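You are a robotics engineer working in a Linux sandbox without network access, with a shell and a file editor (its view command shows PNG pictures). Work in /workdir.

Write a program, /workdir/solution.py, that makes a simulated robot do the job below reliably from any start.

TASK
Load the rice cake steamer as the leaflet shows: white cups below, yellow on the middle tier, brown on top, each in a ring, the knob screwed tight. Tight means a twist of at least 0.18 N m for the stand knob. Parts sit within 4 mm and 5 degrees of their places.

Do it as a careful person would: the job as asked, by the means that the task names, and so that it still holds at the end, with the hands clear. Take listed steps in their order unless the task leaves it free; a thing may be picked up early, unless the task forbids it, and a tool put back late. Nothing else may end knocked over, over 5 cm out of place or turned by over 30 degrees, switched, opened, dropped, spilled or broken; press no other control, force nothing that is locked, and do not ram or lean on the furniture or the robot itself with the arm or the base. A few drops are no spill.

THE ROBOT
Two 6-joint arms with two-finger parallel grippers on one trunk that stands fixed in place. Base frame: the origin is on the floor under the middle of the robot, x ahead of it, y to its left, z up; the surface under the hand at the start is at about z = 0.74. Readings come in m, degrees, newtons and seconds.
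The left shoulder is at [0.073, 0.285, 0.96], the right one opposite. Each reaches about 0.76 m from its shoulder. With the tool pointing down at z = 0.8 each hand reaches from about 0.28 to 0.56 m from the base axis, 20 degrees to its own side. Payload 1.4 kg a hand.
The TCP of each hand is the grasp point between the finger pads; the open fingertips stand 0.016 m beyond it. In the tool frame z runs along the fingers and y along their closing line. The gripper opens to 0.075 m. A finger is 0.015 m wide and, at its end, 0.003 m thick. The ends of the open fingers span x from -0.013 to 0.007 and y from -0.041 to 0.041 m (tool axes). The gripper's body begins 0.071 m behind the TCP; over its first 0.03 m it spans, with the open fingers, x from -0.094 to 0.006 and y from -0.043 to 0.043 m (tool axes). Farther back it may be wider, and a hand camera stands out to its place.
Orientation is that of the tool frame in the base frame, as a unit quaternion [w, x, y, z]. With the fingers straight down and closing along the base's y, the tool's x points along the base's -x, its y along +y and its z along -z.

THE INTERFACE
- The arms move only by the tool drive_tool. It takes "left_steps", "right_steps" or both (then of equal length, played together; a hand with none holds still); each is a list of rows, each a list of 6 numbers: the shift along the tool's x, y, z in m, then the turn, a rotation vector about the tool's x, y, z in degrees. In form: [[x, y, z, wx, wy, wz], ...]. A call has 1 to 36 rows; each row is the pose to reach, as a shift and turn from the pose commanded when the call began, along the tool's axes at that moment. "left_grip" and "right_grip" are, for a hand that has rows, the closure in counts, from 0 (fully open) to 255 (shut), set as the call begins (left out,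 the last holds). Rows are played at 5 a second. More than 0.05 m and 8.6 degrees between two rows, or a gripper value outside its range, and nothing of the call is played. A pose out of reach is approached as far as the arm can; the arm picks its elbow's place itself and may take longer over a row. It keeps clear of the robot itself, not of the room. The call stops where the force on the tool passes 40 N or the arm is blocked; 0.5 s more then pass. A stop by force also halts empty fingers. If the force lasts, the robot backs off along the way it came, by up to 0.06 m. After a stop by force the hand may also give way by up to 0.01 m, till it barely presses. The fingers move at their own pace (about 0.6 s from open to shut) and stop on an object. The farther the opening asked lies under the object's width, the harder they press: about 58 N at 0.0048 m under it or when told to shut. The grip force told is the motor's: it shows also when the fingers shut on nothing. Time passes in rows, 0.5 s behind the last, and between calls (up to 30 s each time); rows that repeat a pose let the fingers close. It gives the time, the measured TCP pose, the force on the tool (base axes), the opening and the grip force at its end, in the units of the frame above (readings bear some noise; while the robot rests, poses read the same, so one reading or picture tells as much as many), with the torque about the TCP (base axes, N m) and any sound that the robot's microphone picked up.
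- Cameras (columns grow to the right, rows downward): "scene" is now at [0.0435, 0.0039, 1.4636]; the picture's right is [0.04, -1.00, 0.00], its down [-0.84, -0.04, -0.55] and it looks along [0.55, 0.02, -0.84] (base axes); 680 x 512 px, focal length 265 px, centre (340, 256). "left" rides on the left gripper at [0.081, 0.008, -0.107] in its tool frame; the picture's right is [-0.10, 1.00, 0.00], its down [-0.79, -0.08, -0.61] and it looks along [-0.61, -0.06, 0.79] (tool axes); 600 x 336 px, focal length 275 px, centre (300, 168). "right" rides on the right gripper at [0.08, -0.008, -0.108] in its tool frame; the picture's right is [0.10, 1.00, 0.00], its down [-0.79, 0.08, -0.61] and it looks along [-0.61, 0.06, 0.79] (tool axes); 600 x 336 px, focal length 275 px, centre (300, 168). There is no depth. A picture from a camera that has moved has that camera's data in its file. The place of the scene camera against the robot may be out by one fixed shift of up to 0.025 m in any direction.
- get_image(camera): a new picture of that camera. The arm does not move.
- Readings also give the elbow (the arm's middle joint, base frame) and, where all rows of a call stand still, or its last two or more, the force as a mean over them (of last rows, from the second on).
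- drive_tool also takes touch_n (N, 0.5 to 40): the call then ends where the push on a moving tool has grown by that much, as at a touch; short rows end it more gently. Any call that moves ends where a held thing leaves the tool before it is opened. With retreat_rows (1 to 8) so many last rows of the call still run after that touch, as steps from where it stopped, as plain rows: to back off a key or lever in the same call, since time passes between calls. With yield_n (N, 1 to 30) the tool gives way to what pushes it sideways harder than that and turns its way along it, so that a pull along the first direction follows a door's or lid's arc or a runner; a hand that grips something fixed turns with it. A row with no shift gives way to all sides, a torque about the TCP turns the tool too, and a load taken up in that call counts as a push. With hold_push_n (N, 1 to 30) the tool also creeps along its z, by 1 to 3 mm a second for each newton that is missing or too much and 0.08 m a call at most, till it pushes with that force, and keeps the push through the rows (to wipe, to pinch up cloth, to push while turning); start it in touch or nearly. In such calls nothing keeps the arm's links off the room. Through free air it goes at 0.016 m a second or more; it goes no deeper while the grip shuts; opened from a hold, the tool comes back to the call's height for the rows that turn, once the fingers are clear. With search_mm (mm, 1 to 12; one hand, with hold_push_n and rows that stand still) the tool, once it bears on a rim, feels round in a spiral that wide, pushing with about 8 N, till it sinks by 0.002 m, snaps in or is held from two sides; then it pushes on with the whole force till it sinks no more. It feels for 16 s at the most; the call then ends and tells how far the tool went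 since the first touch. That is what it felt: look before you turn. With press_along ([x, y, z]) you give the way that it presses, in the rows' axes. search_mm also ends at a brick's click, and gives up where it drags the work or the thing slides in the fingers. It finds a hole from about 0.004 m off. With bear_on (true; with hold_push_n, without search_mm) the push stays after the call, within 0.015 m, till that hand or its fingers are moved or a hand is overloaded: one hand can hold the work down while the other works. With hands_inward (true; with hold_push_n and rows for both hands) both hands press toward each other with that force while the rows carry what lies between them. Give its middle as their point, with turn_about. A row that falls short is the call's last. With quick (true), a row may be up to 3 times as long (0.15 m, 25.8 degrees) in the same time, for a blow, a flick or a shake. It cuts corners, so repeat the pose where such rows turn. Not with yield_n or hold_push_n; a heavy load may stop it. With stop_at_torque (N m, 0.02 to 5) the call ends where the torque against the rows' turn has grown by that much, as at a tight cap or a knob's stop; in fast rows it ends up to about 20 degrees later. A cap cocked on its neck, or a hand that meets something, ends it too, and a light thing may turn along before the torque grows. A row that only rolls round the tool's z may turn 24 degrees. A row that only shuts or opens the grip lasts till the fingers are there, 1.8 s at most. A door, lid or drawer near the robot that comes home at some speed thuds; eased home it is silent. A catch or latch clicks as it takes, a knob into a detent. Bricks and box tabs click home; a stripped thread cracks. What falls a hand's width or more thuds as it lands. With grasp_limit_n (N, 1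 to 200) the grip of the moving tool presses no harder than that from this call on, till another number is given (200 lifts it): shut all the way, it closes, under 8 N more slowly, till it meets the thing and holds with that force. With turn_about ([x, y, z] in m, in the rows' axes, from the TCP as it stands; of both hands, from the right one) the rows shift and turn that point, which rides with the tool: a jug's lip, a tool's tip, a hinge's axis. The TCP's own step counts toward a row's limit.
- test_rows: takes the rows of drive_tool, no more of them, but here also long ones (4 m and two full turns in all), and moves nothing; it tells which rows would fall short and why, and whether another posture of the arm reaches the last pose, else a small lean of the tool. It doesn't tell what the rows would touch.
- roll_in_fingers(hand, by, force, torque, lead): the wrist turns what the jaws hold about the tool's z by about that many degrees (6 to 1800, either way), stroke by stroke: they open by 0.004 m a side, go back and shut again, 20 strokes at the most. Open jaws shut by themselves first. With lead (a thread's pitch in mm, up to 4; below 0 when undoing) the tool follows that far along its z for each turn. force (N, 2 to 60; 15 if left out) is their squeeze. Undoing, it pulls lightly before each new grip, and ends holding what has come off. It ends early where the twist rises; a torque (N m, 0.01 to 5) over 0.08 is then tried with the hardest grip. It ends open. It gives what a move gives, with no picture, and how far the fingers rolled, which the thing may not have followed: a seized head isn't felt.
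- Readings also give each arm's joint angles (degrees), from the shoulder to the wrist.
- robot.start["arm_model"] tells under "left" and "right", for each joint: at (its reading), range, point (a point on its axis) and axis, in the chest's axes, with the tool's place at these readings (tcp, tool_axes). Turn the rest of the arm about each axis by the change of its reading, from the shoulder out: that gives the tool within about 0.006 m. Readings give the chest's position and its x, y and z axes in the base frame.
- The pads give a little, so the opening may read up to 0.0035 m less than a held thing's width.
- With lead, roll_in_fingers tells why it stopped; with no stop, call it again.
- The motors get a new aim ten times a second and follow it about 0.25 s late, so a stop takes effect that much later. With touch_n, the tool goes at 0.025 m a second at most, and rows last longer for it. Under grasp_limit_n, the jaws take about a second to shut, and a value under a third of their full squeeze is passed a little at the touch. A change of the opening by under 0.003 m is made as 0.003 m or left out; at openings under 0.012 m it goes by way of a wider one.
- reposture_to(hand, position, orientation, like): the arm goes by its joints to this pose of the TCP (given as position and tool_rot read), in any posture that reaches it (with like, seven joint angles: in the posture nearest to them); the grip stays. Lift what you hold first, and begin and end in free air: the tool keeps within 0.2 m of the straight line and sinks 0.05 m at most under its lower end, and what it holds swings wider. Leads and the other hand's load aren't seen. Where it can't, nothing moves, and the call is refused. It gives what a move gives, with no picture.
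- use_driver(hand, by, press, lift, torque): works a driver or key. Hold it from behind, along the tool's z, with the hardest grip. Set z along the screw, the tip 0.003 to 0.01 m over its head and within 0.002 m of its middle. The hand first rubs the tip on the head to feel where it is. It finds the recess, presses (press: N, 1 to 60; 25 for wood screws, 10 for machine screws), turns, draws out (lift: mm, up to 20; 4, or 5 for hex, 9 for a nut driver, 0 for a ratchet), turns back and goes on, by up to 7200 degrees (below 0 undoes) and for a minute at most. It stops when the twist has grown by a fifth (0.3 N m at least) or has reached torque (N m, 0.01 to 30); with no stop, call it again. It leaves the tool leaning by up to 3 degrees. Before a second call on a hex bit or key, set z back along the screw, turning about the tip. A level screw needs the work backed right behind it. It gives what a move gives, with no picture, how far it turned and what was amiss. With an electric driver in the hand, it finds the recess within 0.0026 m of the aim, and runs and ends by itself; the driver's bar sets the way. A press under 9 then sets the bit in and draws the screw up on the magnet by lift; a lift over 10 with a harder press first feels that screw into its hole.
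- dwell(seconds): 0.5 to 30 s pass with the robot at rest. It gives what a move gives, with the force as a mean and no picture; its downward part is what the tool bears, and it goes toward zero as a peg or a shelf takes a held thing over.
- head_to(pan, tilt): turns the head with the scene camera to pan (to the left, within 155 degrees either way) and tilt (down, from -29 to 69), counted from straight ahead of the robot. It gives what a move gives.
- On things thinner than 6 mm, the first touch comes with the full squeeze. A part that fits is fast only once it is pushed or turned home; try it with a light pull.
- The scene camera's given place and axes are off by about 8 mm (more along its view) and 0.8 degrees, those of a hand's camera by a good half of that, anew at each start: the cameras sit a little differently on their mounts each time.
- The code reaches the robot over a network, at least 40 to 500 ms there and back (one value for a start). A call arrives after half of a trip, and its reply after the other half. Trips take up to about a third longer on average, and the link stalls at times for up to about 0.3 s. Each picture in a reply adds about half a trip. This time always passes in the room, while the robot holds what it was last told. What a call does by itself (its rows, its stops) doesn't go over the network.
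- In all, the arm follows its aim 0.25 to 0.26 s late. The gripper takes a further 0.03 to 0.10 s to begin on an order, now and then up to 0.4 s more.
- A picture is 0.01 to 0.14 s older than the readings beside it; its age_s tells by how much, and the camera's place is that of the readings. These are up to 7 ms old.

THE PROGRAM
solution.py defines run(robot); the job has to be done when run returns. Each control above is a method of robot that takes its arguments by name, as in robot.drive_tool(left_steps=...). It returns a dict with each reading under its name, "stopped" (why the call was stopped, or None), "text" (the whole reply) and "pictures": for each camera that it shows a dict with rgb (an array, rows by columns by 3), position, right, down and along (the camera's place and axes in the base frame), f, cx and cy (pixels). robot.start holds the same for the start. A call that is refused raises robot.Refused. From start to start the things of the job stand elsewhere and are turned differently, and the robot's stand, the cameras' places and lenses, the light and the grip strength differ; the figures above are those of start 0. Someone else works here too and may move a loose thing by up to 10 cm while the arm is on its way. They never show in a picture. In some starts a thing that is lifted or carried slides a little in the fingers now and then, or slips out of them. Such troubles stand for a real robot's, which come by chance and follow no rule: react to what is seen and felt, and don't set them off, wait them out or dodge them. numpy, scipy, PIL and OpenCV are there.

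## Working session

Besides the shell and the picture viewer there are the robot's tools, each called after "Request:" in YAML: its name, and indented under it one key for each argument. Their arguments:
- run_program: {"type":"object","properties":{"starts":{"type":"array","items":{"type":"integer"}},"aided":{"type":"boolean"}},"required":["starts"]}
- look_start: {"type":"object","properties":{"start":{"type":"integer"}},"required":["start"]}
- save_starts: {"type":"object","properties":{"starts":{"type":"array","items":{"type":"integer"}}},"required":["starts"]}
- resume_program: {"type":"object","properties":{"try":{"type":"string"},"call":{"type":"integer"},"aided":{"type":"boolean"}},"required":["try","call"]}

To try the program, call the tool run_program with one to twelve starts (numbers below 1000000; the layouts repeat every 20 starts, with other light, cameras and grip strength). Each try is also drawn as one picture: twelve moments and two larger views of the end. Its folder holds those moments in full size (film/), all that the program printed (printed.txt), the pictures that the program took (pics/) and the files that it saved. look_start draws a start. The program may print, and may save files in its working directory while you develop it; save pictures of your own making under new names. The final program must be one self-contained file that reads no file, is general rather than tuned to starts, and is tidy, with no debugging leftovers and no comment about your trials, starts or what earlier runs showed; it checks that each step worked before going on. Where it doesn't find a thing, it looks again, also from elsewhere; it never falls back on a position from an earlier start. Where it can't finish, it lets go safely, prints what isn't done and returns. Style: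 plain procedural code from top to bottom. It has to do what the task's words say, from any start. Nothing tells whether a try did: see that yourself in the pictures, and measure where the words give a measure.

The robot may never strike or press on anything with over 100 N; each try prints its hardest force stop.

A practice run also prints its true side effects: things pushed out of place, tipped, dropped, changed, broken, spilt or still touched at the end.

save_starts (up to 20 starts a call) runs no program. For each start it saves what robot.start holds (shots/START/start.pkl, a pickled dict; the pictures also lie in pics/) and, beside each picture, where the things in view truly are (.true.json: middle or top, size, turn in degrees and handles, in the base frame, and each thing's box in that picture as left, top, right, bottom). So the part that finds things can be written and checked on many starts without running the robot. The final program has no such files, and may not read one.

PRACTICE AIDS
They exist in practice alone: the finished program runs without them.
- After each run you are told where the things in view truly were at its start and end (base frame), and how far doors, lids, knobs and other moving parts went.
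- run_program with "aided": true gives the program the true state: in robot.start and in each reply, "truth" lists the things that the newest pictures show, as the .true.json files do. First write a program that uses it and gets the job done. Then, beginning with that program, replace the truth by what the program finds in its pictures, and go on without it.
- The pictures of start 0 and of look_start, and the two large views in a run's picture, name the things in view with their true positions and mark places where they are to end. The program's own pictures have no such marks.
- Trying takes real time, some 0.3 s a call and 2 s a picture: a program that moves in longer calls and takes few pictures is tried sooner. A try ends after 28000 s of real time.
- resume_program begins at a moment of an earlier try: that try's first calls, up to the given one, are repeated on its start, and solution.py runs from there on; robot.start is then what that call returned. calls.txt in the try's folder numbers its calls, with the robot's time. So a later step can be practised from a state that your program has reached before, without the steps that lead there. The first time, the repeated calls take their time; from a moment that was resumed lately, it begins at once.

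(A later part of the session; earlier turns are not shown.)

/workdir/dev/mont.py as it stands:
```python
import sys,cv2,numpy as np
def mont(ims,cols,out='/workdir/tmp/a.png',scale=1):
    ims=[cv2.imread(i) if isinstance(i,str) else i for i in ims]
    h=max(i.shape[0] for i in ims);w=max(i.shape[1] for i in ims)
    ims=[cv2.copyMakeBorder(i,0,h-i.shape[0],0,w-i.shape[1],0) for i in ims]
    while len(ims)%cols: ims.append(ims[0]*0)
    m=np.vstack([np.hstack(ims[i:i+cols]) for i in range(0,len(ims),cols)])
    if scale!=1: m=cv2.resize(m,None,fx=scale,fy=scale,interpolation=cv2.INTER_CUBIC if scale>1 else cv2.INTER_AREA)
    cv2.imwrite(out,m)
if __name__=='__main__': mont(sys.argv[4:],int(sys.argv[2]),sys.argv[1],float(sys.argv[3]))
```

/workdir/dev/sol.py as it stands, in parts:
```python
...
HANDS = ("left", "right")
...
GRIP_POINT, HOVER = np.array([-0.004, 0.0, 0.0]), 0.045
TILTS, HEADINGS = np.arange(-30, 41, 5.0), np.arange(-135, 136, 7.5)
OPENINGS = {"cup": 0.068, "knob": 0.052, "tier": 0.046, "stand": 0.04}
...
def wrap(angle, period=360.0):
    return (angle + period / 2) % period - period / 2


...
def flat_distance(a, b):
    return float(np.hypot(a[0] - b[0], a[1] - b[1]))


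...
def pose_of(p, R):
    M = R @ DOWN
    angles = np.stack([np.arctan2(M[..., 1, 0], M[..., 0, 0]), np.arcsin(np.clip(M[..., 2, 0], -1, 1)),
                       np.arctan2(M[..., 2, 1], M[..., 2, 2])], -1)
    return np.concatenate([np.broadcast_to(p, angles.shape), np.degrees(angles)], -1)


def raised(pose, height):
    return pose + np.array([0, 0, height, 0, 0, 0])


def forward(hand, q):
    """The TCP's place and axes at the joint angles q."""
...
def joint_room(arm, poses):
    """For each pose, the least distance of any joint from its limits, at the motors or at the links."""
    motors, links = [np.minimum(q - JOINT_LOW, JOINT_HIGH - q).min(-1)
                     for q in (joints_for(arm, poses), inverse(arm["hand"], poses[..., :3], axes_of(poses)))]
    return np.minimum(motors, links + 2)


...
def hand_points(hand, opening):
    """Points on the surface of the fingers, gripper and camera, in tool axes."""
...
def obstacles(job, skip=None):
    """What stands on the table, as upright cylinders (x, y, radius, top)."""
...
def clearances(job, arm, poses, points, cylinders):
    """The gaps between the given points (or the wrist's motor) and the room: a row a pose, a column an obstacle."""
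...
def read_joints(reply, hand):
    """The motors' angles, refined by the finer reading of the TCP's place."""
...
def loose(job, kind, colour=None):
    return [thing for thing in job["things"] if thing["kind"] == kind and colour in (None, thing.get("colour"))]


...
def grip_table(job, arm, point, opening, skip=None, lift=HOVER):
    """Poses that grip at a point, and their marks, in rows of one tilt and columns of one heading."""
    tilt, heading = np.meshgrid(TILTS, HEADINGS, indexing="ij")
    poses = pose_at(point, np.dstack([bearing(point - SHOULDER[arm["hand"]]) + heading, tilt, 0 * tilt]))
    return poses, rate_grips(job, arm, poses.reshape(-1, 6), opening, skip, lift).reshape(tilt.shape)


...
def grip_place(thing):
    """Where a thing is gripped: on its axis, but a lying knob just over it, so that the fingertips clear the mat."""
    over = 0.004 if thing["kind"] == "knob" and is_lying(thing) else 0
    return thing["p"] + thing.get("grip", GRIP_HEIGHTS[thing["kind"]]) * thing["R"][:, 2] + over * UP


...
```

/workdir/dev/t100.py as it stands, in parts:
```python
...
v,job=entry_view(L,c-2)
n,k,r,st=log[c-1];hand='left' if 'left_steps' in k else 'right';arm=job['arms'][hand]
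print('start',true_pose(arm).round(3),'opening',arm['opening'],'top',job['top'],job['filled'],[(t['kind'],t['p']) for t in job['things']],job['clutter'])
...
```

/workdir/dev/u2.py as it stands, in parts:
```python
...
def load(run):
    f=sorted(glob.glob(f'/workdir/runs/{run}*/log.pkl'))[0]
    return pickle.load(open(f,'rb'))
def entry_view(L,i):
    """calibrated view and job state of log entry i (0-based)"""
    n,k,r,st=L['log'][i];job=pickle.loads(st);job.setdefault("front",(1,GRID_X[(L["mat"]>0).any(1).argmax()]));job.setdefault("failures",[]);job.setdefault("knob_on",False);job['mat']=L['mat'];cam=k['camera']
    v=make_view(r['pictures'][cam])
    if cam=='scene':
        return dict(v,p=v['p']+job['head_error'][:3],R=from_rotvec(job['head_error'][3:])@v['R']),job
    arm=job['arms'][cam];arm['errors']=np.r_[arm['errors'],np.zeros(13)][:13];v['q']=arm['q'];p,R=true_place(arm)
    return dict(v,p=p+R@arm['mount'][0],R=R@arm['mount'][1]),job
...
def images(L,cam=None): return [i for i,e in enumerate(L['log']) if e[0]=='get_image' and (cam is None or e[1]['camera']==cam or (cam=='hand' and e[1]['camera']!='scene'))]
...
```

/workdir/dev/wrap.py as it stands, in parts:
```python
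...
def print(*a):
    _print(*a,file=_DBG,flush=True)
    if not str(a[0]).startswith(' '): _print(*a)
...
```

```bash
cd /workdir; ./build.sh; grep -c "find_stand True" runs/0[45]*/debug.txt | grep -v ":0" | tr '\n' ' '; echo; grep -H "find_stand False" runs/0[345]*/debug.txt | cut -c1-90 | head -20; echo; grep -l "robot's body" runs/0*/debug.txt | tr '\n' ' '; echo; grep -v 'trim True\|sink\|see_top True\|check_ring True\|stops so far\|plan_stroke' runs/053_start209/debug.txt | sed -n 4,26p | cut -c1-330; sed -n '/^def find_plate/,$p' parts/20_cam.py
```

```text
runs/044_start152/debug.txt:1 runs/044_start153/debug.txt:2 runs/044_start154/debug.txt:2 runs/045_start152/debug.txt:2 runs/047_start176/debug.txt:1 runs/048_start163/debug.txt:1 runs/049_start163/debug.txt:2 runs/049_start177/debug.txt:1 runs/051_start195/debug.txt:1 runs/051_start197/debug.txt:1 
runs/036_start115/debug.txt:  [554] find_stand False (0.8s)
runs/048_start163/debug.txt:  [56] find_stand False (0.0s)
runs/049_start163/debug.txt:  [56] find_stand False (0.0s)
runs/049_start177/debug.txt:  [499] find_stand False (0.0s)
runs/049_start177/debug.txt:  [503] find_stand False (0.0s)
runs/049_start177/debug.txt:  [504] find_stand False (0.0s)
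runs/049_start177/debug.txt:  [505] find_stand False (0.0s)
runs/049_start177/debug.txt:  [506] find_stand False (0.0s)
runs/049_start177/debug.txt:  [507] find_stand False (0.0s)
runs/049_start177/debug.txt:  [508] find_stand False (0.0s)
runs/049_start177/debug.txt:  [509] find_stand False (0.0s)
runs/049_start177/debug.txt:  [510] find_stand False (0.0s)
runs/049_start177/debug.txt:  [511] find_stand False (0.0s)

runs/038_start82/debug.txt runs/039_start33/debug.txt runs/039_start47/debug.txt runs/040_start22/debug.txt runs/041_start22/debug.txt runs/048_start162/debug.txt runs/049_start169/debug.txt runs/049_start182/debug.txt runs/053_start209/debug.txt 
  [42] notice fresh [(None, array([0.221, 0.068]))] missing [] (2.6s)
  [42] survey True n=15 missing [] (2.6s)
  [42] plan_move left white [ 0.263 -0.126  0.778] take [-65.   5.] leave [-92.   5.] ring 2 (0.6s)
  [46] see_again  True 0.63 [ 0.1 -0.3 -0.5] lean 0.6
  [50] see_again  True 0.49 [-0.6 -0.1  0.8] lean 1.1
  [58] see_again held True 0.57 [-0.4  0.1 -0.7] lean 1.3
  [67] plan_move right white [ 0.454 -0.175  0.777] take [18.  5.] leave [93.  5.] ring 1 (0.4s)
  [72] see_again  True 0.62 [ 0.  -0.  -0.1] lean 3.0
  [75] see_again  True 0.59 [ 2.   0.3 -3.8] lean 1.3
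  [83] see_again held True 0.62 [-0.5  0.   1.8] lean 0.3
  [93] plan_move right white [ 0.435 -0.252  0.778] take [7. 5.] leave [-2.  5.] ring 3 (0.3s)
  [96] see_again  True 0.63 [-0.3 -0.1  0.4] lean 1.9
  [99] see_again  True 0.60 [ 0.3  0.8 -0.7] lean 1.2
  [106] see_again held True 0.56 [-0.2  0.5  0.1] lean 0.9
  [116] plan_move right white [ 0.191 -0.24   0.778] take [ 2. -5.] leave [12. -5.] ring None (4.4s)
  [117] drive_tool None ["right hand out of reach, approached as far as the arm can: row 11 (row 11: the arm would meet the robot's body; short by 0.008 m and 0.0 degrees)"]
  [117] travel FAILED [ 0.1875 -0.2397  0.823   2.1883 -5.      0.    ] (0.2s)
  [117] take FAILED (0.2s)
  [117] plan_move right white [ 0.191 -0.24   0.778] take [ 2. -5.] leave [12. -5.] ring None (4.1s)
  [119] drive_tool None ["right hand out of reach, approached as far as the arm can: row 1 (row 1: the arm would meet the robot's body; short by 0.005 m and 0.0 degrees)"]
  [119] travel FAILED [ 0.1875 -0.2397  0.823   2.1883 -5.      0.    ] (0.0s)
  [119] take FAILED (0.0s)
  [119] plan_move right white [ 0.191 -0.24   0.778] take [ 2. -5.] leave [12. -5.] ring None (4.0s)
def find_plate(view, p, R=np.eye(3), reach=0.05, spread=0.03, tilt=5.0, least=7):
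    """The pose of a plate within reach of p, from the pattern of its steam holes, or None."""
    belief = {"p": p, "R": R, "spread": spread, "tilt": tilt}
    places, spots = dark_spots(view, p, R, 0.08 + reach)
    if len(places) < least:
        return None
    at, holes = places @ [1, 1j], HOLES[:, :2] @ [1, 1j]
    guesses = []
    for h, k in ((0, 1), (1, 2), (0, 2), (2, 3), (2, 4), (3, 4), (0, 5)):
        scale = (at[None] - at[:, None]) / (holes[k] - holes[h])
        middle = at[:, None] - scale * holes[h]
        for a, b in np.argwhere((abs(abs(scale) - 1) < 0.06 + tilt / 20) & (abs(middle) < reach)):
            miss = abs(middle[a, b] + scale[a, b] * holes[:, None] - at[None]).min(1)
            guesses.append((-np.exp(-miss / 0.003).sum(), {h: a, k: b}, middle[a, b], np.angle(scale[a, b], deg=True)))
    best = ({},)
    for _, pairs, middle, yaw in sorted(guesses, key=lambda guess: guess[0])[:12]:
        match = grow_match(view, spots, pairs, p + R[:, :2] @ [middle.real, middle.imag], R @ turn(2, yaw), belief)
        best = max(best, match, key=lambda m: len(m[0]))
        if len(best[0]) >= 10:
            break
    if len(best[0]) < min(least, 5):
        return None
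    places, spots = dark_spots(view, best[1], best[2], 0.082)
    gaps = np.linalg.norm(HOLES[:, None, :2] - places[None], axis=2)
    pairs = {h: int(gaps[h].argmin()) for h in range(len(HOLES)) if len(places) and gaps[h].min() < 0.001}
    if len(pairs) < 3:
        return None
    pairs, p, found, cov = grow_match(view, spots, pairs, best[1], best[2], belief)
    if len(pairs) < least:
        return None
    quarter = 90 * np.round(bearing((R.T @ found)[:, 0]) / 90)
    return {"p": p, "R": found @ turn(2, -quarter), "cov": cov, "holes": len(pairs)}


def few_holes(view, plate):
    """The small shift of a plate on which two or more of its steam holes agree, or None."""
    gaps = (dark_spots(view, plate["p"], plate["R"], 0.085)[0][:, None] - HOLES[:, :2]).reshape(-1, 2)
    gaps = gaps[np.linalg.norm(gaps, axis=1) < 0.004]
    agreeing = max((gaps[np.linalg.norm(gaps - gap, axis=1) < 0.0015] for gap in gaps), key=len, default=[])
    return agreeing.mean(0) if len(agreeing) >= 2 else None


def finger_outline():
    """Points on the open fingers' outline in tool axes, with the picture's side that is outside."""
    z = np.linspace(-0.024, 0.013, 20)
    back = np.c_[np.interp(z, [-0.024, 0, 0.01, 0.014], [-0.033, -0.018, -0.0098, -0.0062]), np.full(20, 0.0375), z]
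    z = np.linspace(-0.044, 0.013, 20)
    outside = np.interp(z, [-0.045, -0.012, 0.004, 0.016], [0.0587, 0.0447, 0.0417, 0.0396])
    one = np.vstack([back, np.c_[np.full(20, 0.0065), outside, z], np.tile(FINGERTIPS[0], (5, 1))])
    outward = np.repeat([[-1.0, 0.0], [1.0, 0.0], [0.0, -1.0]], [20, 20, 5], axis=0)
    return np.vstack([one, one * [1, -1, 1]]), np.vstack([outward, outward * [-1, 1]])


def find_mount(arm, views):
    """Where the hand's camera really sits on its mount, from the fingers' outline in its pictures."""
    image = cv2.GaussianBlur(np.mean([np.log(v["rgb"].mean(2) + 20) for v in views], 0), (0, 0), 0.6)
    points, outward = finger_outline()
    place, axes = arm["told_mount"]

    def contrast(shifts, twist, gap):
        view = dict(views[0], p=place, R=from_rotvec(twist) @ axes)
        pixels = project(view, points - shifts[:, None])
        step = sample(image, pixels + gap * outward) - sample(image, pixels - gap * outward)
        return np.tanh(step / 0.6).mean(1)

    across, along = np.arange(-0.012, 0.0125, 0.001), np.arange(-0.024, 0.025, 0.002)
    shifts = np.stack(np.meshgrid(across, across, along), -1).reshape(-1, 3) @ axes.T
    start = np.r_[1000 * shifts[contrast(shifts, np.zeros(3), 2.0).argmax()], 0, 0, 0]
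    simplex = start + np.vstack([np.zeros(6), np.diag([1, 1, 1, 0.3, 0.3, 0.3])])
    fit = minimize(lambda x: 0.002 * (x[3:] ** 2).sum() - contrast(x[None, :3] / 1000, x[3:], 0.9)[0],
                   start, method="Nelder-Mead", options={"initial_simplex": simplex})
    return np.r_[fit.x[:3] / 1000, fit.x[3:]], -fit.fun
```

```bash
cd /workdir; cat parts/10_kin.py | sed -n 40,117p; sed -n 12,55p parts/30_space.py; cd dev; python3 - <<'E'
from u2 import *
L=load('053_start209')
for i in list(range(108,126))+[143,144]:
    n,k,r,st=L['log'][i]
    if n in('drive_tool','reposture_to'): print(i+1,n,[len(v) for a,v in k.items() if 'steps' in a],r['right_position'],r['right_joint angles'],r['right_elbow'],[l[:260] for l in r['text'].split('\n') if 'body' in l])
E
```

```text
    return turn(2, pose[..., 3]) @ turn(1, -pose[..., 4]) @ turn(0, pose[..., 5]) @ DOWN


def pose_of(p, R):
    M = R @ DOWN
    angles = np.stack([np.arctan2(M[..., 1, 0], M[..., 0, 0]), np.arcsin(np.clip(M[..., 2, 0], -1, 1)),
                       np.arctan2(M[..., 2, 1], M[..., 2, 2])], -1)
    return np.concatenate([np.broadcast_to(p, angles.shape), np.degrees(angles)], -1)


def raised(pose, height):
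    return pose + np.array([0, 0, height, 0, 0, 0])


def forward(hand, q):
    """The TCP's place and axes at the joint angles q."""
    slew, upper = turn(2, q[..., 0]), turn(1, q[..., 1])
    fore, link = turn(1, q[..., 1] + q[..., 2] - 90), turn(1, q[..., 1] + q[..., 2] + q[..., 3] - 180)
    wrist = np.array([0.02, 0, 0]) + upper @ (UP * UPPER_ARM) + fore @ FOREARM - link @ (UP * WRIST_LINK)
    R = slew @ link @ turn(0, q[..., 4]) @ turn(2, q[..., 5]) @ DOWN
    return SHOULDER[hand] + (slew @ wrist[..., None])[..., 0] + R @ WRIST_TO_TCP, R


def inverse(hand, p, R):
    """The joint angles for a place and axes; out of reach, the elbow comes out straight."""
    wrist = p - R @ WRIST_TO_TCP - SHOULDER[hand]
    slew = bearing(wrist)
    M = turn(2, -slew) @ R @ DOWN
    pitch = np.arctan2(M[..., 0, 2], M[..., 2, 2])
    r = np.hypot(wrist[..., 0], wrist[..., 1]) - 0.02 + WRIST_LINK * np.sin(pitch)
    z = wrist[..., 2] + WRIST_LINK * np.cos(pitch)
    fore = np.linalg.norm(FOREARM)
    bend = np.arccos(np.clip((r * r + z * z - UPPER_ARM ** 2 - fore ** 2) / (2 * UPPER_ARM * fore), -1, 1))
    shoulder = np.arctan2(r, z) - np.arctan2(fore * np.sin(bend), UPPER_ARM + fore * np.cos(bend))
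    elbow = bend + np.arctan2(FOREARM[2], FOREARM[0])
    return np.degrees(np.stack([np.radians(slew), shoulder, elbow, pitch + np.pi - shoulder - elbow,
                                -np.arcsin(np.clip(M[..., 1, 2], -1, 1)),
                                np.arctan2(M[..., 1, 0], M[..., 1, 1])], -1))


def joint_error(errors, q):
    """How far the links stand from what the motors read: fixed offsets and sag under gravity."""
    sag = np.zeros(np.shape(q))
    sag[..., 1] = errors[6] * (np.sin(np.radians(q[..., 1])) - 0.3)
    sag[..., 3] = errors[7] * np.sin(np.radians(q[..., 1] + q[..., 2] + q[..., 3]))
    return errors[:6] + sag


def real_forward(hand, errors, q):
    """As forward, with the joints' errors and the tilt and shift of the arm's foot."""
    p, R = forward(hand, q + joint_error(errors, q))
    foot = from_rotvec([*errors[8:10], 0])
    return SHOULDER[hand] + errors[10:13] + (p - SHOULDER[hand]) @ foot.T, foot @ R


def true_place(arm, q=None):
    return real_forward(arm["hand"], arm["errors"], arm["q"] if q is None else q)


def true_pose(arm):
    return pose_of(*true_place(arm))


def joints_for(arm, pose):
    """The joint angles that bring the real hand to a pose."""
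    hand, errors = arm["hand"], arm["errors"]
    foot = from_rotvec([*errors[8:10], 0])
    q = inverse(hand, SHOULDER[hand] + (pose[..., :3] - SHOULDER[hand] - errors[10:13]) @ foot, foot.T @ axes_of(pose))
    return q - joint_error(errors, q - joint_error(errors, q))


def joint_room(arm, poses):
    """For each pose, the least distance of any joint from its limits, at the motors or at the links."""
    motors, links = [np.minimum(q - JOINT_LOW, JOINT_HIGH - q).min(-1)
                     for q in (joints_for(arm, poses), inverse(arm["hand"], poses[..., :3], axes_of(poses)))]
    return np.minimum(motors, links + 2)


    for z, wide, step in ((-0.062, max(half + 0.024, 0.05), 0.01), (-0.08, 0.05, 0.02), (-0.1, 0.05, 0.02)):
        xs, ys = np.linspace(-0.094, 0.007, int(0.1 / step) + 1), np.linspace(-wide, wide, int(0.1 / step) + 1)
        points += [(x, y, z) for x in xs for y in ys if z > -0.07 or x in xs[[0, -1]] or abs(y) == wide]
    points += [(-0.044 + 0.032 * np.cos(a), 0.032 * np.sin(a), z)
               for a in np.linspace(0, 2 * np.pi, 10, endpoint=False) for z in (-0.125, -0.15)]
    side = 0.008 if hand == "left" else -0.008
    cube = np.stack(np.meshgrid(*[[-0.017, 0, 0.017]] * 3), -1).reshape(-1, 3) @ turn(1, -37.6).T
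    bracket = [(x, side * x / 0.08 + y, -0.115 - 0.2 * (0.08 - x))
               for x in np.arange(-0.01, 0.08, 0.012) for y in (-0.007, 0.007)]
    return np.vstack([points, cube + [0.088, side, -0.116], bracket])


def circle(radius, z, count):
    a = np.linspace(0, 2 * np.pi, count, endpoint=False)
    return np.c_[radius * np.cos(a), radius * np.sin(a), np.full(count, z)]


def body_points(arm, opening=None):
    """The hand's points, at its present opening or another, and those of what it holds."""
    points, held = hand_points(arm["hand"], opening or arm["opening"]), arm["held"]
    if held is None:
        return points
    (upper, lower), height = RADII[held["kind"]], HEIGHTS[held["kind"]]
    if held["kind"] == "tier":
        shape = np.vstack([circle(r, -height, int(r * 450)) for r in np.linspace(0.006, PLATE_R, 7)])
    else:
        shape = np.vstack([circle(upper, 0, 12), circle(lower, -height, 12)])
    return np.vstack([points, held["p"] + shape @ held["R"].T])


def ring_place(job, ring):
    return job["top"]["p"] + job["top"]["R"] @ turn(2, 45 + 90 * ring) @ [RING_AT, 0, 0]


def from_front(job, points):
    """How far points lie behind the mat's front edge, which is close to the table's."""
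    way, edge = job["front"]
    return ((points[..., 0] + 1j * points[..., 1]) / way).real - edge


def middle_of(thing):
    return thing["p"] - HEIGHTS[thing["kind"]] / 2 * thing["R"][:, 2]


109 drive_tool [5] [0.3998, 0.0183, 0.8128] [39.7, 52.6, 0.0, 66.1, 55.4, 90.4, 41.0] [0.237, -0.1531, 1.12] []
110 drive_tool [7] [0.3966, 0.0148, 0.7991] [39.7, 54.5, 0.0, 65.9, 55.6, 90.5, 41.0] [0.2408, -0.15, 1.1131] []
111 drive_tool [4] [0.3961, 0.0147, 0.7967] [39.7, 54.7, 0.0, 66.0, 55.5, 90.5, 41.0] [0.241, -0.1501, 1.1119] []
112 drive_tool [8] [0.3968, 0.0142, 0.8433] [39.6, 51.6, 0.0, 60.9, 63.5, 90.4, 41.0] [0.2351, -0.1548, 1.124] []
117 drive_tool [15] [0.196, -0.2295, 0.824] [19.0, 1.4, 0.0, 143.5, 40.6, 86.7, 16.7] [0.0849, -0.2911, 1.2239] ["right hand out of reach, approached as far as the arm can: row 11 (row 11: the arm would meet the robot's body; short by 0.008 m and 0.0 degrees)"]
118 reposture_to [] [0.1979, -0.2293, 0.8232] [19.0, 1.4, 0.0, 143.5, 40.2, 86.7, 16.4] [0.0849, -0.2911, 1.2239] []
119 drive_tool [6] [0.1978, -0.2294, 0.8233] [19.0, 1.4, 0.0, 143.5, 40.2, 86.7, 16.4] [0.0849, -0.2911, 1.2239] ["right hand out of reach, approached as far as the arm can: row 1 (row 1: the arm would meet the robot's body; short by 0.005 m and 0.0 degrees)"]
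120 reposture_to [] [0.1978, -0.2293, 0.8231] [19.1, 1.4, 0.0, 143.5, 40.1, 86.7, 16.4] [0.0849, -0.2911, 1.2239] []
121 drive_tool [6] [0.1979, -0.2295, 0.8231] [19.0, 1.4, 0.0, 143.5, 40.1, 86.7, 16.3] [0.0849, -0.2911, 1.2239] ["right hand out of reach, approached as far as the arm can: row 1 (row 1: the arm would meet the robot's body; short by 0.007 m and 0.0 degrees)"]
122 reposture_to [] [0.1976, -0.2295, 0.823] [19.0, 1.4, 0.0, 143.6, 40.1, 86.7, 16.4] [0.0849, -0.2911, 1.2239] []
123 drive_tool [6] [0.1977, -0.2297, 0.8231] [18.9, 1.4, 0.0, 143.6, 40.1, 86.7, 16.3] [0.0849, -0.2911, 1.2239] ["right hand out of reach, approached as far as the arm can: row 1 (row 1: the arm would meet the robot's body; short by 0.006 m and 0.0 degrees)"]
124 reposture_to [] [0.1975, -0.2296, 0.823] [19.0, 1.4, 0.0, 143.6, 40.1, 86.7, 16.3] [0.0849, -0.2911, 1.2239] []
125 drive_tool [6] [0.1975, -0.2296, 0.823] [19.0, 1.4, 0.0, 143.6, 40.1, 86.7, 16.3] [0.0849, -0.2911, 1.2239] ["right hand out of reach, approached as far as the arm can: row 1 (row 1: the arm would meet the robot's body; short by 0.007 m and 0.0 degrees)"]
126 reposture_to [] [0.1975, -0.2296, 0.823] [19.0, 1.4, 0.0, 143.6, 40.1, 86.7, 16.3] [0.0849, -0.2911, 1.2239] []
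144 reposture_to [] [0.1961, -0.2299, 0.8229] [19.0, 1.2, 0.0, 143.8, 40.1, 86.7, 16.3] [0.084, -0.2921, 1.224] []
145 drive_tool [6] [0.1961, -0.2299, 0.8229] [19.0, 1.2, 0.0, 143.8, 40.1, 86.7, 16.3] [0.084, -0.2921, 1.224] ["right hand out of reach, approached as far as the arm can: row 1 (row 1: the arm would meet the robot's body; short by 0.008 m and 0.0 degrees)"]
```

```bash
cd /workdir/dev; python3 - <<'E'
from u2 import *
import re
L=load('053_start209')
i=max(j for j in images(L,'hand') if j<116)
v,job=entry_view(L,i);job['filled']=[1,2,3]
t=min(loose(job,'cup'),key=lambda t:flat_distance(t['p'],np.array([.195,-.241])))
print(t['p'],job['front'])
np.set_printoptions(precision=1,linewidth=250)
for h in HANDS:
    arm=job['arms'][h];arm['held']=None
    poses,marks=grip_table(job,arm,grip_place(t),OPENINGS['cup'],t)
    print(h,marks.max())
    if h=='right':
        P=poses.reshape(-1,6);pts=hand_points(h,0.068);c=clearances(job,arm,P,pts[pts[:,2]<-0.005],obstacles(job,t))
        room=np.minimum(joint_room(arm,P),joint_room(arm,raised(P,HOVER))+1).reshape(marks.shape)
        print('head',wrap(poses[0,::2,3]).round().astype(int))
        for k in range(len(TILTS)): print('%4d'%TILTS[k],' '.join('  J ' if room[k,j]<=0 else '%4.1f'%marks[k,j] if marks[k,j]>0 else ' c%-2d'%c.reshape(*marks.shape,-1)[k,j].argmin() for j in range(0,len(HEADINGS),2)))
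for f in sorted(glob.glob('/workdir/runs/0[345]*/debug.txt')):
    if "robot's body" not in open(f).read() or '053_' in f: continue
    L=pickle.load(open(f.replace('debug.txt','log.pkl'),'rb'))
    for i,(n,k,r,st) in enumerate(L['log']):
        if "robot's body" in r.get('text',''):
            h='left' if 'left_steps' in k else 'right'
            q=read_joints(r,h);print(f.split('/')[3],i+1,h,np.array(pose_of(*forward(h,q)))*[100,100,100,1,1,1],q,re.findall(r'\((row.*?)\)',r['text'])[:1])
E
```

```text
[ 0.1915 -0.2396  0.7776] (np.complex128(0.9999619230641713-0.008726535498373935j), np.float64(0.1846179731959076))
left -1.5866499066352846
right 0.1560093607471046
head [-110  -95  -80  -65  -50  -35  -20   -5   10   25   40   55   70   85  100  115  130  145  160]
 -30   J   c1   c1   c1   c1   c1   c1   c1   c1   c1   c1   c1   c1   c1   c1   c1   c1   c1    J 
 -25   J   c1   c1   c1   c1   c1   c1   c1   c1   c1   c1   c1   c1   c1   c1   c1   c1   c1    J 
 -20   J   c1   c1   c1   c1   c1   c1   0.0  c1   c1   c1   c1   c1   c1   c1   c1   c1   c1    J 
 -15   J   c1   c1   c1   c1   c1   c1   0.0  c1   c1   c1   c1   c1   c1   c1   c1   c1   c1    J 
 -10   J   c1   c1   c1   c1   c1   c1   0.1  c1   c1   c1   c1   c1   c1   c1   c1   c1   c1    J 
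  -5  c1   c1   c1   c1   c1   c1   c1   0.1  0.0  c1   c1   c1   c1   c1   c1   c1   c1   c1    J 
   0   J   c1   c1   c1   c1   c1   c1   0.1  c1   c1   c1   c1   c1   c1   c1   c1   c1   c1    J 
   5   J   c1   c1   c1   c1   c1   c1   c1   c1   c1   c1   c1   c1   c1   c1   c1   c1   c1    J 
  10   J   c1   c1   c1   c1   c1   c1   c1   c1   c1   c1   c1   c1   c1   c1   c1   c1    J    J 
  15   J    J   c1   c1   c1   c1   c1   c1   c1   c1   c1   c1   c1   c1   c1   c1   c1    J    J 
  20   J    J   c1   c1   c1   c1   c1   c1    J    J    J   c1   c1   c1   c1   c1   c1    J    J 
  25   J    J    J   c1   c1   c1    J    J    J    J    J    J    J   c1   c1   c1    J    J    J 
  30   J    J    J   c1   c1   c1    J    J    J    J    J    J    J   c1   c1   c1    J    J    J 
  35   J    J    J    J   c1   c1    J    J    J    J    J    J    J   c1   c1    J    J    J    J 
  40   J    J    J    J   c1   c1    J    J    J    J    J    J    J   c1   c1    J    J    J    J 
038_start82 526 right [22.1 20.1 82.5 85.4 19.9 -1.5] [72.3 55.2 58.9 46.2  3.  12.3] ["row 1: the arm would meet the robot's body; short by 0.005 m and 1.0 degrees"]
039_start33 56 right [ 25.8 -21.3  87.4  15.4  30.3   1.5] [ 24.4 -27.8 152.3  25.4  -3.1  -7.8] ["row 2: the arm would meet the robot's body; short by 0.007 m and 1.0 degrees"]
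039_start47 74 right [ 24.7 -37.1  99.1  -9.9  -0.5  -0.1] [-18.6  -5.7 107.7  78.6  -0.2   8.7] []
040_start22 41 right [22.3 17.8 83.4 82.9 14.  -1. ] [71.6 55.9 54.7 55.5  1.7 11. ] ["row 21: the arm would meet the robot's body; short by 0.005 m and 0.0 degrees"]
041_start22 42 right [22.5 19.7 82.8 84.  20.2 -1.4] [71.8 54.1 60.2 45.7  2.8 11.5] ["row 28: the arm would meet the robot's body; short by 0.008 m and 2.0 degrees"]
048_start162 490 right [22.3 19.7 79.2 93.4 23.6 -2.2] [71.4 53.2 71.  33.   6.6 20.2] ["row 4: the arm would meet the robot's body; short by 0.007 m and 0.0 degrees"]
049_start169 117 right [ 19.7 -23.1  82.3   2.   -6.4   1.5] [ 18.5   1.8 143.3  40.6   3.3 -16.4] ["row 11: the arm would meet the robot's body; short by 0.008 m and 0.0 degrees"]
049_start169 119 right [ 19.9 -23.1  82.3   2.3  -6.1   1.7] [ 18.4   1.8 143.3  40.3   3.3 -16. ] ["row 1: the arm would meet the robot's body; short by 0.005 m and 0.0 degrees"]
049_start169 121 right [ 19.8 -23.1  82.3   2.3  -6.1   1.7] [ 18.3   1.8 143.3  40.2   3.3 -16. ] ["row 1: the arm would meet the robot's body; short by 0.005 m and 0.0 degrees"]
049_start182 550 right [22.  19.3 82.6 85.3 19.2 -1.3] [72.1 53.9 60.7 46.4  3.  12.5] ["row 23: the arm would meet the robot's body; short by 0.007 m and 0.0 degrees"]
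```

```bash
cd /workdir; cat parts/75_tiers.py parts/80_knob.py; sed -n '/^def dark_spots/,/^def grow_match/p' parts/20_cam.py; sed -n 56,62p parts/30_space.py; awk -F'[][]' '$2>=44 && $2<=75' runs/049_start163/debug.txt | grep -v 'plan_stroke' | cut -c1-140; ls dev/e*.py dev/res* 2>/dev/null | tr '\n' ' '; cat dev/e21.py; cat dev/wrap.py | head -50
```

```text
# ---------------------------------------------------------------- the tiers

def post_tip(job):
    return np.r_[job["top"]["p"][:2], POST_TOP]


def askew(job, R):
    """By how much a tier's rings are turned against those of the top plate."""
    return wrap(bearing((job["top"]["R"].T @ R)[:, 0]), 90)


def uncovered_tiers(job):
    """The loose tiers on which no other lies."""
    tiers = loose(job, "tier")
    return [tier for tier in tiers
            if apart(tier["p"], [other for other in tiers if other["p"][2] > tier["p"][2]], 2 * PLATE_R - 0.01)]


def plan_tier(job):
    """(arm, tier, angles to take it, angles to leave it), with its rings over those below where that can be done."""
    seat, options = job["top"]["p"] + UP * (TIER_PITCH + GRIP_HEIGHTS["tier"]), []
    for arm in job["arms"].values():
        leaves, leave_marks = grip_table(job, arm, seat, 0.04, lift=POST_TOP + 0.058 - seat[2])
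        for tier in uncovered_tiers(job):
            takes, take_marks = grip_table(job, arm, grip_place(tier), OPENINGS["tier"], tier)
            turned = wrap(askew(job, tier["R"]) + leaves[0, None, :, 3] - takes[0, :, None, 3], 90)
            marks = np.minimum(take_marks[:, :, None], leave_marks[:, None, :]) * np.where(abs(turned) <= 3.75, 1, 0.2)
            marks *= 1 - np.maximum(abs(HEADINGS[:, None] - HEADINGS) - 90, 0) / 300
            tilt, first, last = np.unravel_index(marks.argmax(), marks.shape)
            options.append((marks.max(), (arm, tier, takes[tilt, first, 3:], leaves[tilt, last, 3:])))
    mark, plan = max(options, key=lambda option: option[0], default=(0, None))
    return plan if mark > 0 else None


def feel_for_post(job, arm, angles, depth):
    """Lower the held tier or knob onto the post's tip, place after place, till the tip is in its bore."""
    kind, tip = arm["held"]["kind"], post_tip(job)
    if not travel(job, arm, raised(pose_at(tip, angles, foot_of(arm)), 0.022)):
        return False
    for offset in PROBES @ turn(2, angles[0]).T:
        view = look(job, arm)
        if not holding(job, arm) or not see_held(arm, view):
            return False
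        if kind == "tier":
            angles = angles - [np.clip(askew(job, axes_of(np.r_[tip, angles]) @ arm["held"]["R"]), -6, 6), 0, 0]
        elif not see_top(job, view) or flat_distance(post_tip(job), tip) > 0.01:
            return False
        foot, tip = foot_of(arm), post_tip(job)
        pose = upright_pose(job, arm, foot, tip + offset, angles, 0.04)
        if lean(axes_of(pose) @ arm["held"]["R"]) > 5:
            return False
        straight(job, arm, swung_up(arm, pose, 0.009), stride=0.006)
        if trim(job, arm, foot, tip + offset, 0.0008, True):
            slid_off = flat_distance(sink(job, arm, foot, tip[2] - depth), tip + offset) > 0.0042
            if holding(job, arm) and not slid_off and see_held(arm, look(job, arm)):
                p, R = held_place(arm)
                if p[2] - HEIGHTS[kind] < tip[2] - 0.6 * depth and lean(R) < 6:
                    return True
        straight(job, arm, raised(pose, 0.018))
    return False


def put_on_post(job, arm, angles, depth):
    """Bring the held tier or knob onto the post, looking for the stand again where that fails."""
    relative = angles[0] - bearing(job["top"]["p"] - SHOULDER[arm["hand"]])
    for _ in range(2):
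        if feel_for_post(job, arm, angles, depth):
            return True
        if not holding(job, arm) or not find_stand(job, arm) or not holding(job, arm):
            break
        angles = np.r_[bearing(job["top"]["p"] - SHOULDER[arm["hand"]]) + relative, angles[1:]]
    put_aside(job, arm)
    return False


def slide_down(job, arm):
    """Lower the held tier along the post till it rests on the sleeve below, let it go and look at it."""
    seat, foot = job["top"]["p"] + UP * SLEEVE_H, foot_of(arm)
    angles = upright_pose(job, arm, foot, seat, true_pose(arm)[3:], 0.04)[3:]
    for z in np.linspace(POST_TOP - 0.01, seat[2], 4)[1:]:
        straight(job, arm, pose_at(np.r_[seat[:2], z], angles, foot), stride=0.006)
    sink(job, arm, foot, seat[2] - 0.002)
    yaw = bearing(held_place(arm)[1][:, 0])
    let_go(job, arm, OPENINGS["tier"])
    job.update(top={"p": job["top"]["p"] + UP * TIER_PITCH, "R": turn(2, yaw)}, level=job["level"] + 1, filled=[])
    rise(job, arm)
    return see_top(job, look(job, arm)) or find_stand(job, arm)


def add_tier(job):
    """Put a tier on the post, over the cups that are there.

    A tier that leans on something is first laid flat, and after a drop the cups are looked over again.
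    """
    for _ in range(10):
        if job["stale"]:
            survey(job)
        if any(stand_up(job, tier) for tier in uncovered_tiers(job) if lean(tier["R"]) > 6):
            job["stale"] = True
            continue
        if "tier" in job["dropped"] and not fill_rings(job):
            break
        job["dropped"].discard("tier")
        keep_stand_in_reach(job)
        plan = plan_tier(job)
        if plan is not None:
            arm, tier, first, last = plan
            if take(job, arm, tier, first) and put_on_post(job, arm, last, 0.009):
                return slide_down(job, arm)
        job["stale"] = True
    return False


# ---------------------------------------------------------------- the knob

def knob_grip(job, turned):
    """Where the knob is gripped on the post after it has been turned by some angle."""
    foot = max(POST_TOP - KNOB_LEAD_IN - THREAD_PITCH * turned / 360, job["top"]["p"][2] + SLEEVE_H)
    return standing_grip("knob", np.r_[job["top"]["p"][:2], foot])


def plan_stroke(job, arm):
    """The hand's angles at the start and at the end of the best clockwise stroke, or None."""
    poses, marks = grip_table(job, arm, knob_grip(job, 0), OPENINGS["knob"], lift=0.008)
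    strokes = []
    for row, fit in zip(poses, (marks > 0.4) & (abs(HEADINGS) <= 70)):
        labels, count = ndimage.label(fit)
        strokes += [row[labels == label][[-1, 0], 3:] for label in range(1, count + 1)]
    strokes = [(first, last) for first, last in strokes if first[0] - last[0] > 40]
    return max(strokes, key=lambda stroke: stroke[0][0] - stroke[1][0] - abs(stroke[0][1] - 12), default=None)


def swing(job, arm, point, angles, step=7.0, **options):
    """Turn the hand about its grip point, which is to stay at a given point, to these angles."""
    start = true_pose(arm)[3:]
    end = np.r_[start[0] + wrap(angles[0] - start[0]), angles[1:]]
    path = pose_at(point, eased(start, end, int(np.linalg.norm(end - start) / step + 2.5)))
    return follow(job, arm, joints_for(arm, path), **options)


def tighten(job, arm, first, last):
    """Bear down on the knob so that the stand cannot spin, and turn it in small steps. Gives the twist reached."""
    press(job, arm, TWIST_PRESS)
    p, R = true_place(arm)
    point, twists = np.r_[job["top"]["p"][:2], (p + R @ GRIP_POINT)[2]], [0, 0]
    for heading in np.arange(first[0] - 4, max(last[0], first[0] - 42), -3.0):
        swing(job, arm, point, np.r_[heading, first[1:]])
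        twists.append(arm["reply"][arm["hand"] + "_torque"][2])
        if min(twists[-2:]) > TWIST_AIM:
            break
    press(job, arm, 0)
    return np.median(twists[-3:])


def screw_down(job, arm):
    """Turn the knob on the post, stroke by stroke, till it is tight. Gives the twist reached, or None if it is gone."""
    stroke, turned, twists, snug = plan_stroke(job, arm), 0.0, [0.0, 0.0], False
    for _ in range(0 if stroke is None else 130):
        let_go(job, arm, OPENINGS["knob"])
        if not arm["aim_known"]:
            reset_aim(job, arm)
        point = knob_grip(job, turned)
        swing(job, arm, point, stroke[0])
        drive(job, arm, [slack(arm)])
        grip(job, arm, 200)
        if abs(arm["opening"] - WIDTHS["knob"]) > 0.004:
            twists.append(None)
            break
        hold(arm, {"kind": "knob", "p": point - UP * GRIP_HEIGHTS["knob"], "R": np.eye(3), "press": 4})
        if snug:
            twists.append(tighten(job, arm, *stroke))
            snug = twists[-1] > TWIST_ENOUGH / 2
        else:
            nearly_home = point[2] < knob_grip(job, np.inf)[2] + 0.001
            snug = not swing(job, arm, point, stroke[1], 6.0, stop_at_torque=0.15 if nearly_home else 0.3)
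        turned += wrap(stroke[0][0] - true_pose(arm)[3])
        if twists[-1] > TWIST_AIM or min(twists[-2:]) > TWIST_ENOUGH or turned > 3600:
            break
    let_go(job, arm, OPENINGS["knob"])
    if stroke is not None:
        swing(job, arm, knob_grip(job, turned), (stroke[0] + stroke[1]) / 2)
    job["knob_on"] = twists[-1] is not None
    rise(job, arm)
    return twists[-1]


def knob_is_home(job):
    """Whether a close picture shows the knob upright and down on the top sleeve."""
    for heading in (0, 50, -50, 25, -25):
        view = look_at(job, job["top"]["p"] + UP * 0.02, 0.21, heading, 10)
        if view is not None and not see_top(job, view):
            find_stand(job, nearer_arms(job, job["top"]["p"])[0])
        elif view is not None:
            top = job["top"]["p"] + UP * (SLEEVE_H + KNOB_H)
            knob = fit_outline(view, "knob", top + UP * 0.002, np.eye(3), [0.001, 0.001, 0.004], 3)
            if knob["mark"] > FAIR and np.linalg.norm(knob["p"] - top) < 0.004:
                return True
    return False


def fit_knob(job):
    """Put the knob on the post and screw it tight."""
    for _ in range(5):
        fetched = fetch(job, "knob", None, lambda job: {"post": post_tip(job)})
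        if fetched is None:
            return False
        arm, _, angles = fetched
        if put_on_post(job, arm, angles, 0.007):
            twist = screw_down(job, arm)
            if job["knob_on"]:
                return twist > TWIST_ENOUGH and knob_is_home(job)
            job["dropped"].add("knob")
            job["stale"] = True
    return False


def dark_spots(view, p, R, half):
    """Spots the size of a steam hole on the plane (p, R): their places on it and their pixels."""
    step = 0.0006
    g = np.arange(-half, half, step)
    X, Y = np.meshgrid(g, g)
    grey = sample(view["rgb"].mean(2) + 4, project(view, p + X[..., None] * R[:, 0] + Y[..., None] * R[:, 1]))
    inside = cv2.erode((grey > 0).astype(np.uint8), disc(7), borderValue=0) > 0
    soft = cv2.GaussianBlur(grey, (0, 0), 1.2)
    dip = cv2.GaussianBlur(1 - soft / np.maximum(cv2.morphologyEx(soft, cv2.MORPH_CLOSE, disc(8)), 1), (0, 0), 2)
    peaks = (dip == cv2.dilate(dip, disc(5))) & (dip > 0.08) & inside
    yy, xx = np.mgrid[-9:10, -9:10]
    rr = np.hypot(xx, yy)
    around = (rr > 7) & (rr < 9.5)
    slope = np.linalg.pinv(np.c_[np.ones(around.sum()), xx[around], yy[around]])
    spots = []
    for y, x in np.argwhere(peaks[9:-9, 9:-9]) + 9:
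        patch = soft[y - 9:y + 10, x - 9:x + 10]
        k = slope @ patch[around]
        dark = 1 - patch / np.maximum(k[0] + k[1] * xx + k[2] * yy, 1)
        depth = dark[rr < 2.5].mean()
        if depth > 0.1 and np.percentile(dark[around], 92) < 0.5 * depth:
            weight = np.clip(dark - 0.4 * depth, 0, 0.5 * depth) * (rr < 7.5)
            spots.append(g[[x, y]] + step * np.array([(weight * xx).sum(), (weight * yy).sum()]) / weight.sum())
    spots = np.array(spots).reshape(-1, 2)
    return spots, project(view, p + spots @ R[:, :2].T)


def pixel_slopes(view, p, R, points):
    """The pixels of a thing's points, and how they change with its shift and turn (radians)."""
    arms = points @ R.T
    q = (arms + p - view["p"]) @ view["R"]
    D = np.zeros((len(points), 2, 3))
    D[:, 0, 0] = D[:, 1, 1] = 1
    D[:, :, 2] = -q[:, :2] / q[:, 2:]
    D = (D * (view["f"] / q[:, 2])[:, None, None]) @ view["R"].T
    return view["f"] * q[:, :2] / q[:, 2:] + view["c"], np.concatenate([D, np.cross(arms[:, None, :], D)], 2)


def belief_rows(p, R, belief):
    """Least-squares rows that hold a thing near the place and axis that it is believed to have."""
    axis, spread, tilt = R[:, 2], np.broadcast_to(belief["spread"], 3), np.radians(belief["tilt"])
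    rows = np.zeros((6, 6))
    rows[:3, :3] = np.diag(1 / spread)
    rows[3:, 3:] = (np.eye(3) - np.outer(axis, axis)) / tilt + np.outer(axis, axis)
    return rows, np.r_[(belief["p"] - p) / spread, np.cross(axis, belief["R"][:, 2]) / tilt]


def fit_holes(view, spots, pairs, p, R, belief):
    """The plate's pose, and its covariance, from pairs {hole: spot}."""
    noise = 0.2
    for step in range(6):
        pixels, slopes = pixel_slopes(view, p, R, HOLES[list(pairs)])
        miss = (spots[list(pairs.values())] - pixels) / noise
        weight = 1 / np.sqrt(1 + (miss ** 2).sum(1) / 4 * (step > 2))
        rows, rest = belief_rows(p, R, belief)
        A = np.vstack([(slopes * weight[:, None, None]).reshape(-1, 6) / noise, rows])
        cov = np.linalg.inv(A.T @ A)
        change = cov @ A.T @ np.r_[(miss * weight[:, None]).ravel(), rest]
        p, R = p + change[:3], from_rotvec(np.degrees(change[3:])) @ R
    return p, R, cov


def grow_match(view, spots, pairs, p, R, belief):
def obstacles(job, skip=None):
    """What stands on the table, as upright cylinders (x, y, radius, top)."""
    plate = job["top"]["p"]
    post = (KNOB_R, POST_TOP + KNOB_H - KNOB_LEAD_IN) if job["knob_on"] else (POST_R, POST_TOP)
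    found = [(*plate[:2], PLATE_R, plate[2] + RING_H), (*plate[:2], SLEEVE_R, plate[2] + SLEEVE_H), (*plate[:2], *post)]
    found += [(*ring_place(job, ring)[:2], CUP_R, plate[2] + CUP_H) for ring in job["filled"]]
    for thing in job["things"]:
  [45] see_top True [ 0.1  0.  -0. ] 0.0
  [46] trim True n=0 from [ 0.  -0.8] z 0.2 to [ 0.  -0.8]
  [51] sink n=1 off [ 0.4 -0.6  1.5]
  [55] see_top False [0. 0. 0.] 0.0
  [56] find_stand False (0.0s)
  [59] see_top True [-3.4 -0.   0. ] 0.0
  [60] trim True n=0 from [0.3 1.3] z -0.7 to [0.3 1.3]
  [65] sink n=1 off [ 0.1 -0.4  0.7]
  [70] see_top False [0. 0. 0.] 0.0
  [74] see_top True [-4.1  0.6 -0.3] 0.2
  [74] find_stand True (0.1s)
  [74] plan_move left white [ 0.374 -0.037  0.778] take [-47.  20.] leave [-43.  20.] ring 3 (0.4s)
dev/e1.py dev/e10.py dev/e11.py dev/e12.py dev/e13.py dev/e14.py dev/e15.py dev/e16.py dev/e17.py dev/e18.py dev/e19.py dev/e2.py dev/e20.py dev/e21.py dev/e22.py dev/e3.py dev/e4.py dev/e5.py dev/e6.py dev/e7.py dev/e8.py dev/e9.py dev/ed.py dev/explib.py dev/explore_all.py def _st(arm): return [(t['centre'],t['tilt'],t['yaw']) for t in arm['reply'].get('truth',[]) if t['name']=='steamer stand']
_ss=shift_stand
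def shift_stand(job,place):
    p=job['top']['p'].copy();n=len(_LOG);_ss(job,place)
    print('shift',n,len(_LOG),'level',job['level'],len(job['filled']),p[:2].round(3),'aim',place[:2].round(3),'got',job['top']['p'][:2].round(3),'ease %.2f'%stand_ease(job,job['top']['p']))
def _push(job):
    if job['stale']: survey(job)
    for d in (0.065,0.05,0.035):
        for v in circle(d,0,16)[[0,15,1,14,2,13,3]]:
            place=job['top']['p']+v
            if not in_the_way(job,place) and mat_around(job,place)>0.06 and place[0]<0.59:
                return shift_stand(job,place)
    print('no push',job['top']['p'][:2].round(3))
def _pre(name):
    f=globals()[name]
    def g(job):
        if 0.099<job['start_y']<0.12 and 0.49<job['start_x']<0.54 and job['top']['p'][0]<0.56 and (job['top']['p'][0]>0.45 or job['level']==0 and not job['filled']):
            job['shifts']=0;_push(job)
        return f(job)
    globals()[name]=g
for _n in ('fill_rings','add_tier','fit_knob'): _pre(_n)
_fs=find_steamer
def find_steamer(job):
    r=_fs(job);job['start_x'],job['start_y']=job['top']['p'][:2];return r

# ======================= development wrapper =======================
import pickle as _pk, time as _tm, types as _ty, traceback as _tb
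_LOG=[]
_print=print
_DBG=open('debug.txt','w')
def print(*a):
    _print(*a,file=_DBG,flush=True)
    if not str(a[0]).startswith(' '): _print(*a)
_main=run
def _spy(name,show):
    f=globals()[name]
    def g(*a,**k):
        t=_tm.process_time();r=f(*a,**k);s=show(a,k,r)
        if s is not None: print('  [%d] %s %s (%.1fs)'%(len(_LOG),name,s,_tm.process_time()-t))
        return r
    globals()[name]=g
def _state(job):
    d={k:v for k,v in job.items() if k not in('robot','mat')}
    d['arms']={h:{k:v for k,v in a.items() if k!='reply'} for h,a in job['arms'].items()}
    return _pk.dumps(d)
_JOB=[]
_nj=new_job
def new_job(robot):
    _JOB.append(_nj(robot));return _JOB[-1]
def _proxy(robot):
    P=_ty.SimpleNamespace(start=robot.start,Refused=robot.Refused)
    def mk(n):
        def f(**k):
            r=getattr(robot,n)(**k)
            _LOG.append((n,k,r,_state(_JOB[-1]) if _JOB and n=='get_image' else None))
            if n!='get_image':
                x=[l for l in r['text'].split('\n') if not l.startswith(('left_','right_','time_s','chest','head pan')) and 'joints allow' not in l]
                if x or r['stopped']: print('  [%d] %s'%(len(_LOG),n),r['stopped'],x)
            return r
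        return f
    for n in ('drive_tool','get_image','reposture_to','head_to','dwell','test_rows','roll_in_fingers'): setattr(P,n,mk(n))
    return P
np.set_printoptions(precision=4,suppress=True,linewidth=170)
def run(robot):
    try: (globals().get('dev_main') or _main)(_proxy(robot))
    except Exception: print(_tb.format_exc()[-900:])
    finally: _pk.dump(dict(start=robot.start,log=_LOG,end=_state(_JOB[-1]) if _JOB else None,mat=_JOB[-1].get('mat') if _JOB else None),open('log.pkl','wb'))
def _save(job,name='state.pkl'):
    d={k:v for k,v in job.items() if k!='robot'}
    d['arms']={h:dict(a,reply={k:v for k,v in a['reply'].items() if k!='pictures'}) for h,a in job['arms'].items()}
    _pk.dump(d,open('state_%d.pkl'%len(_LOG),'wb'));print('saved at call',len(_LOG))
def _restore(robot,path):
    job=_pk.load(open(path,'rb'));job['robot']=robot;_JOB.append(job);return job
```

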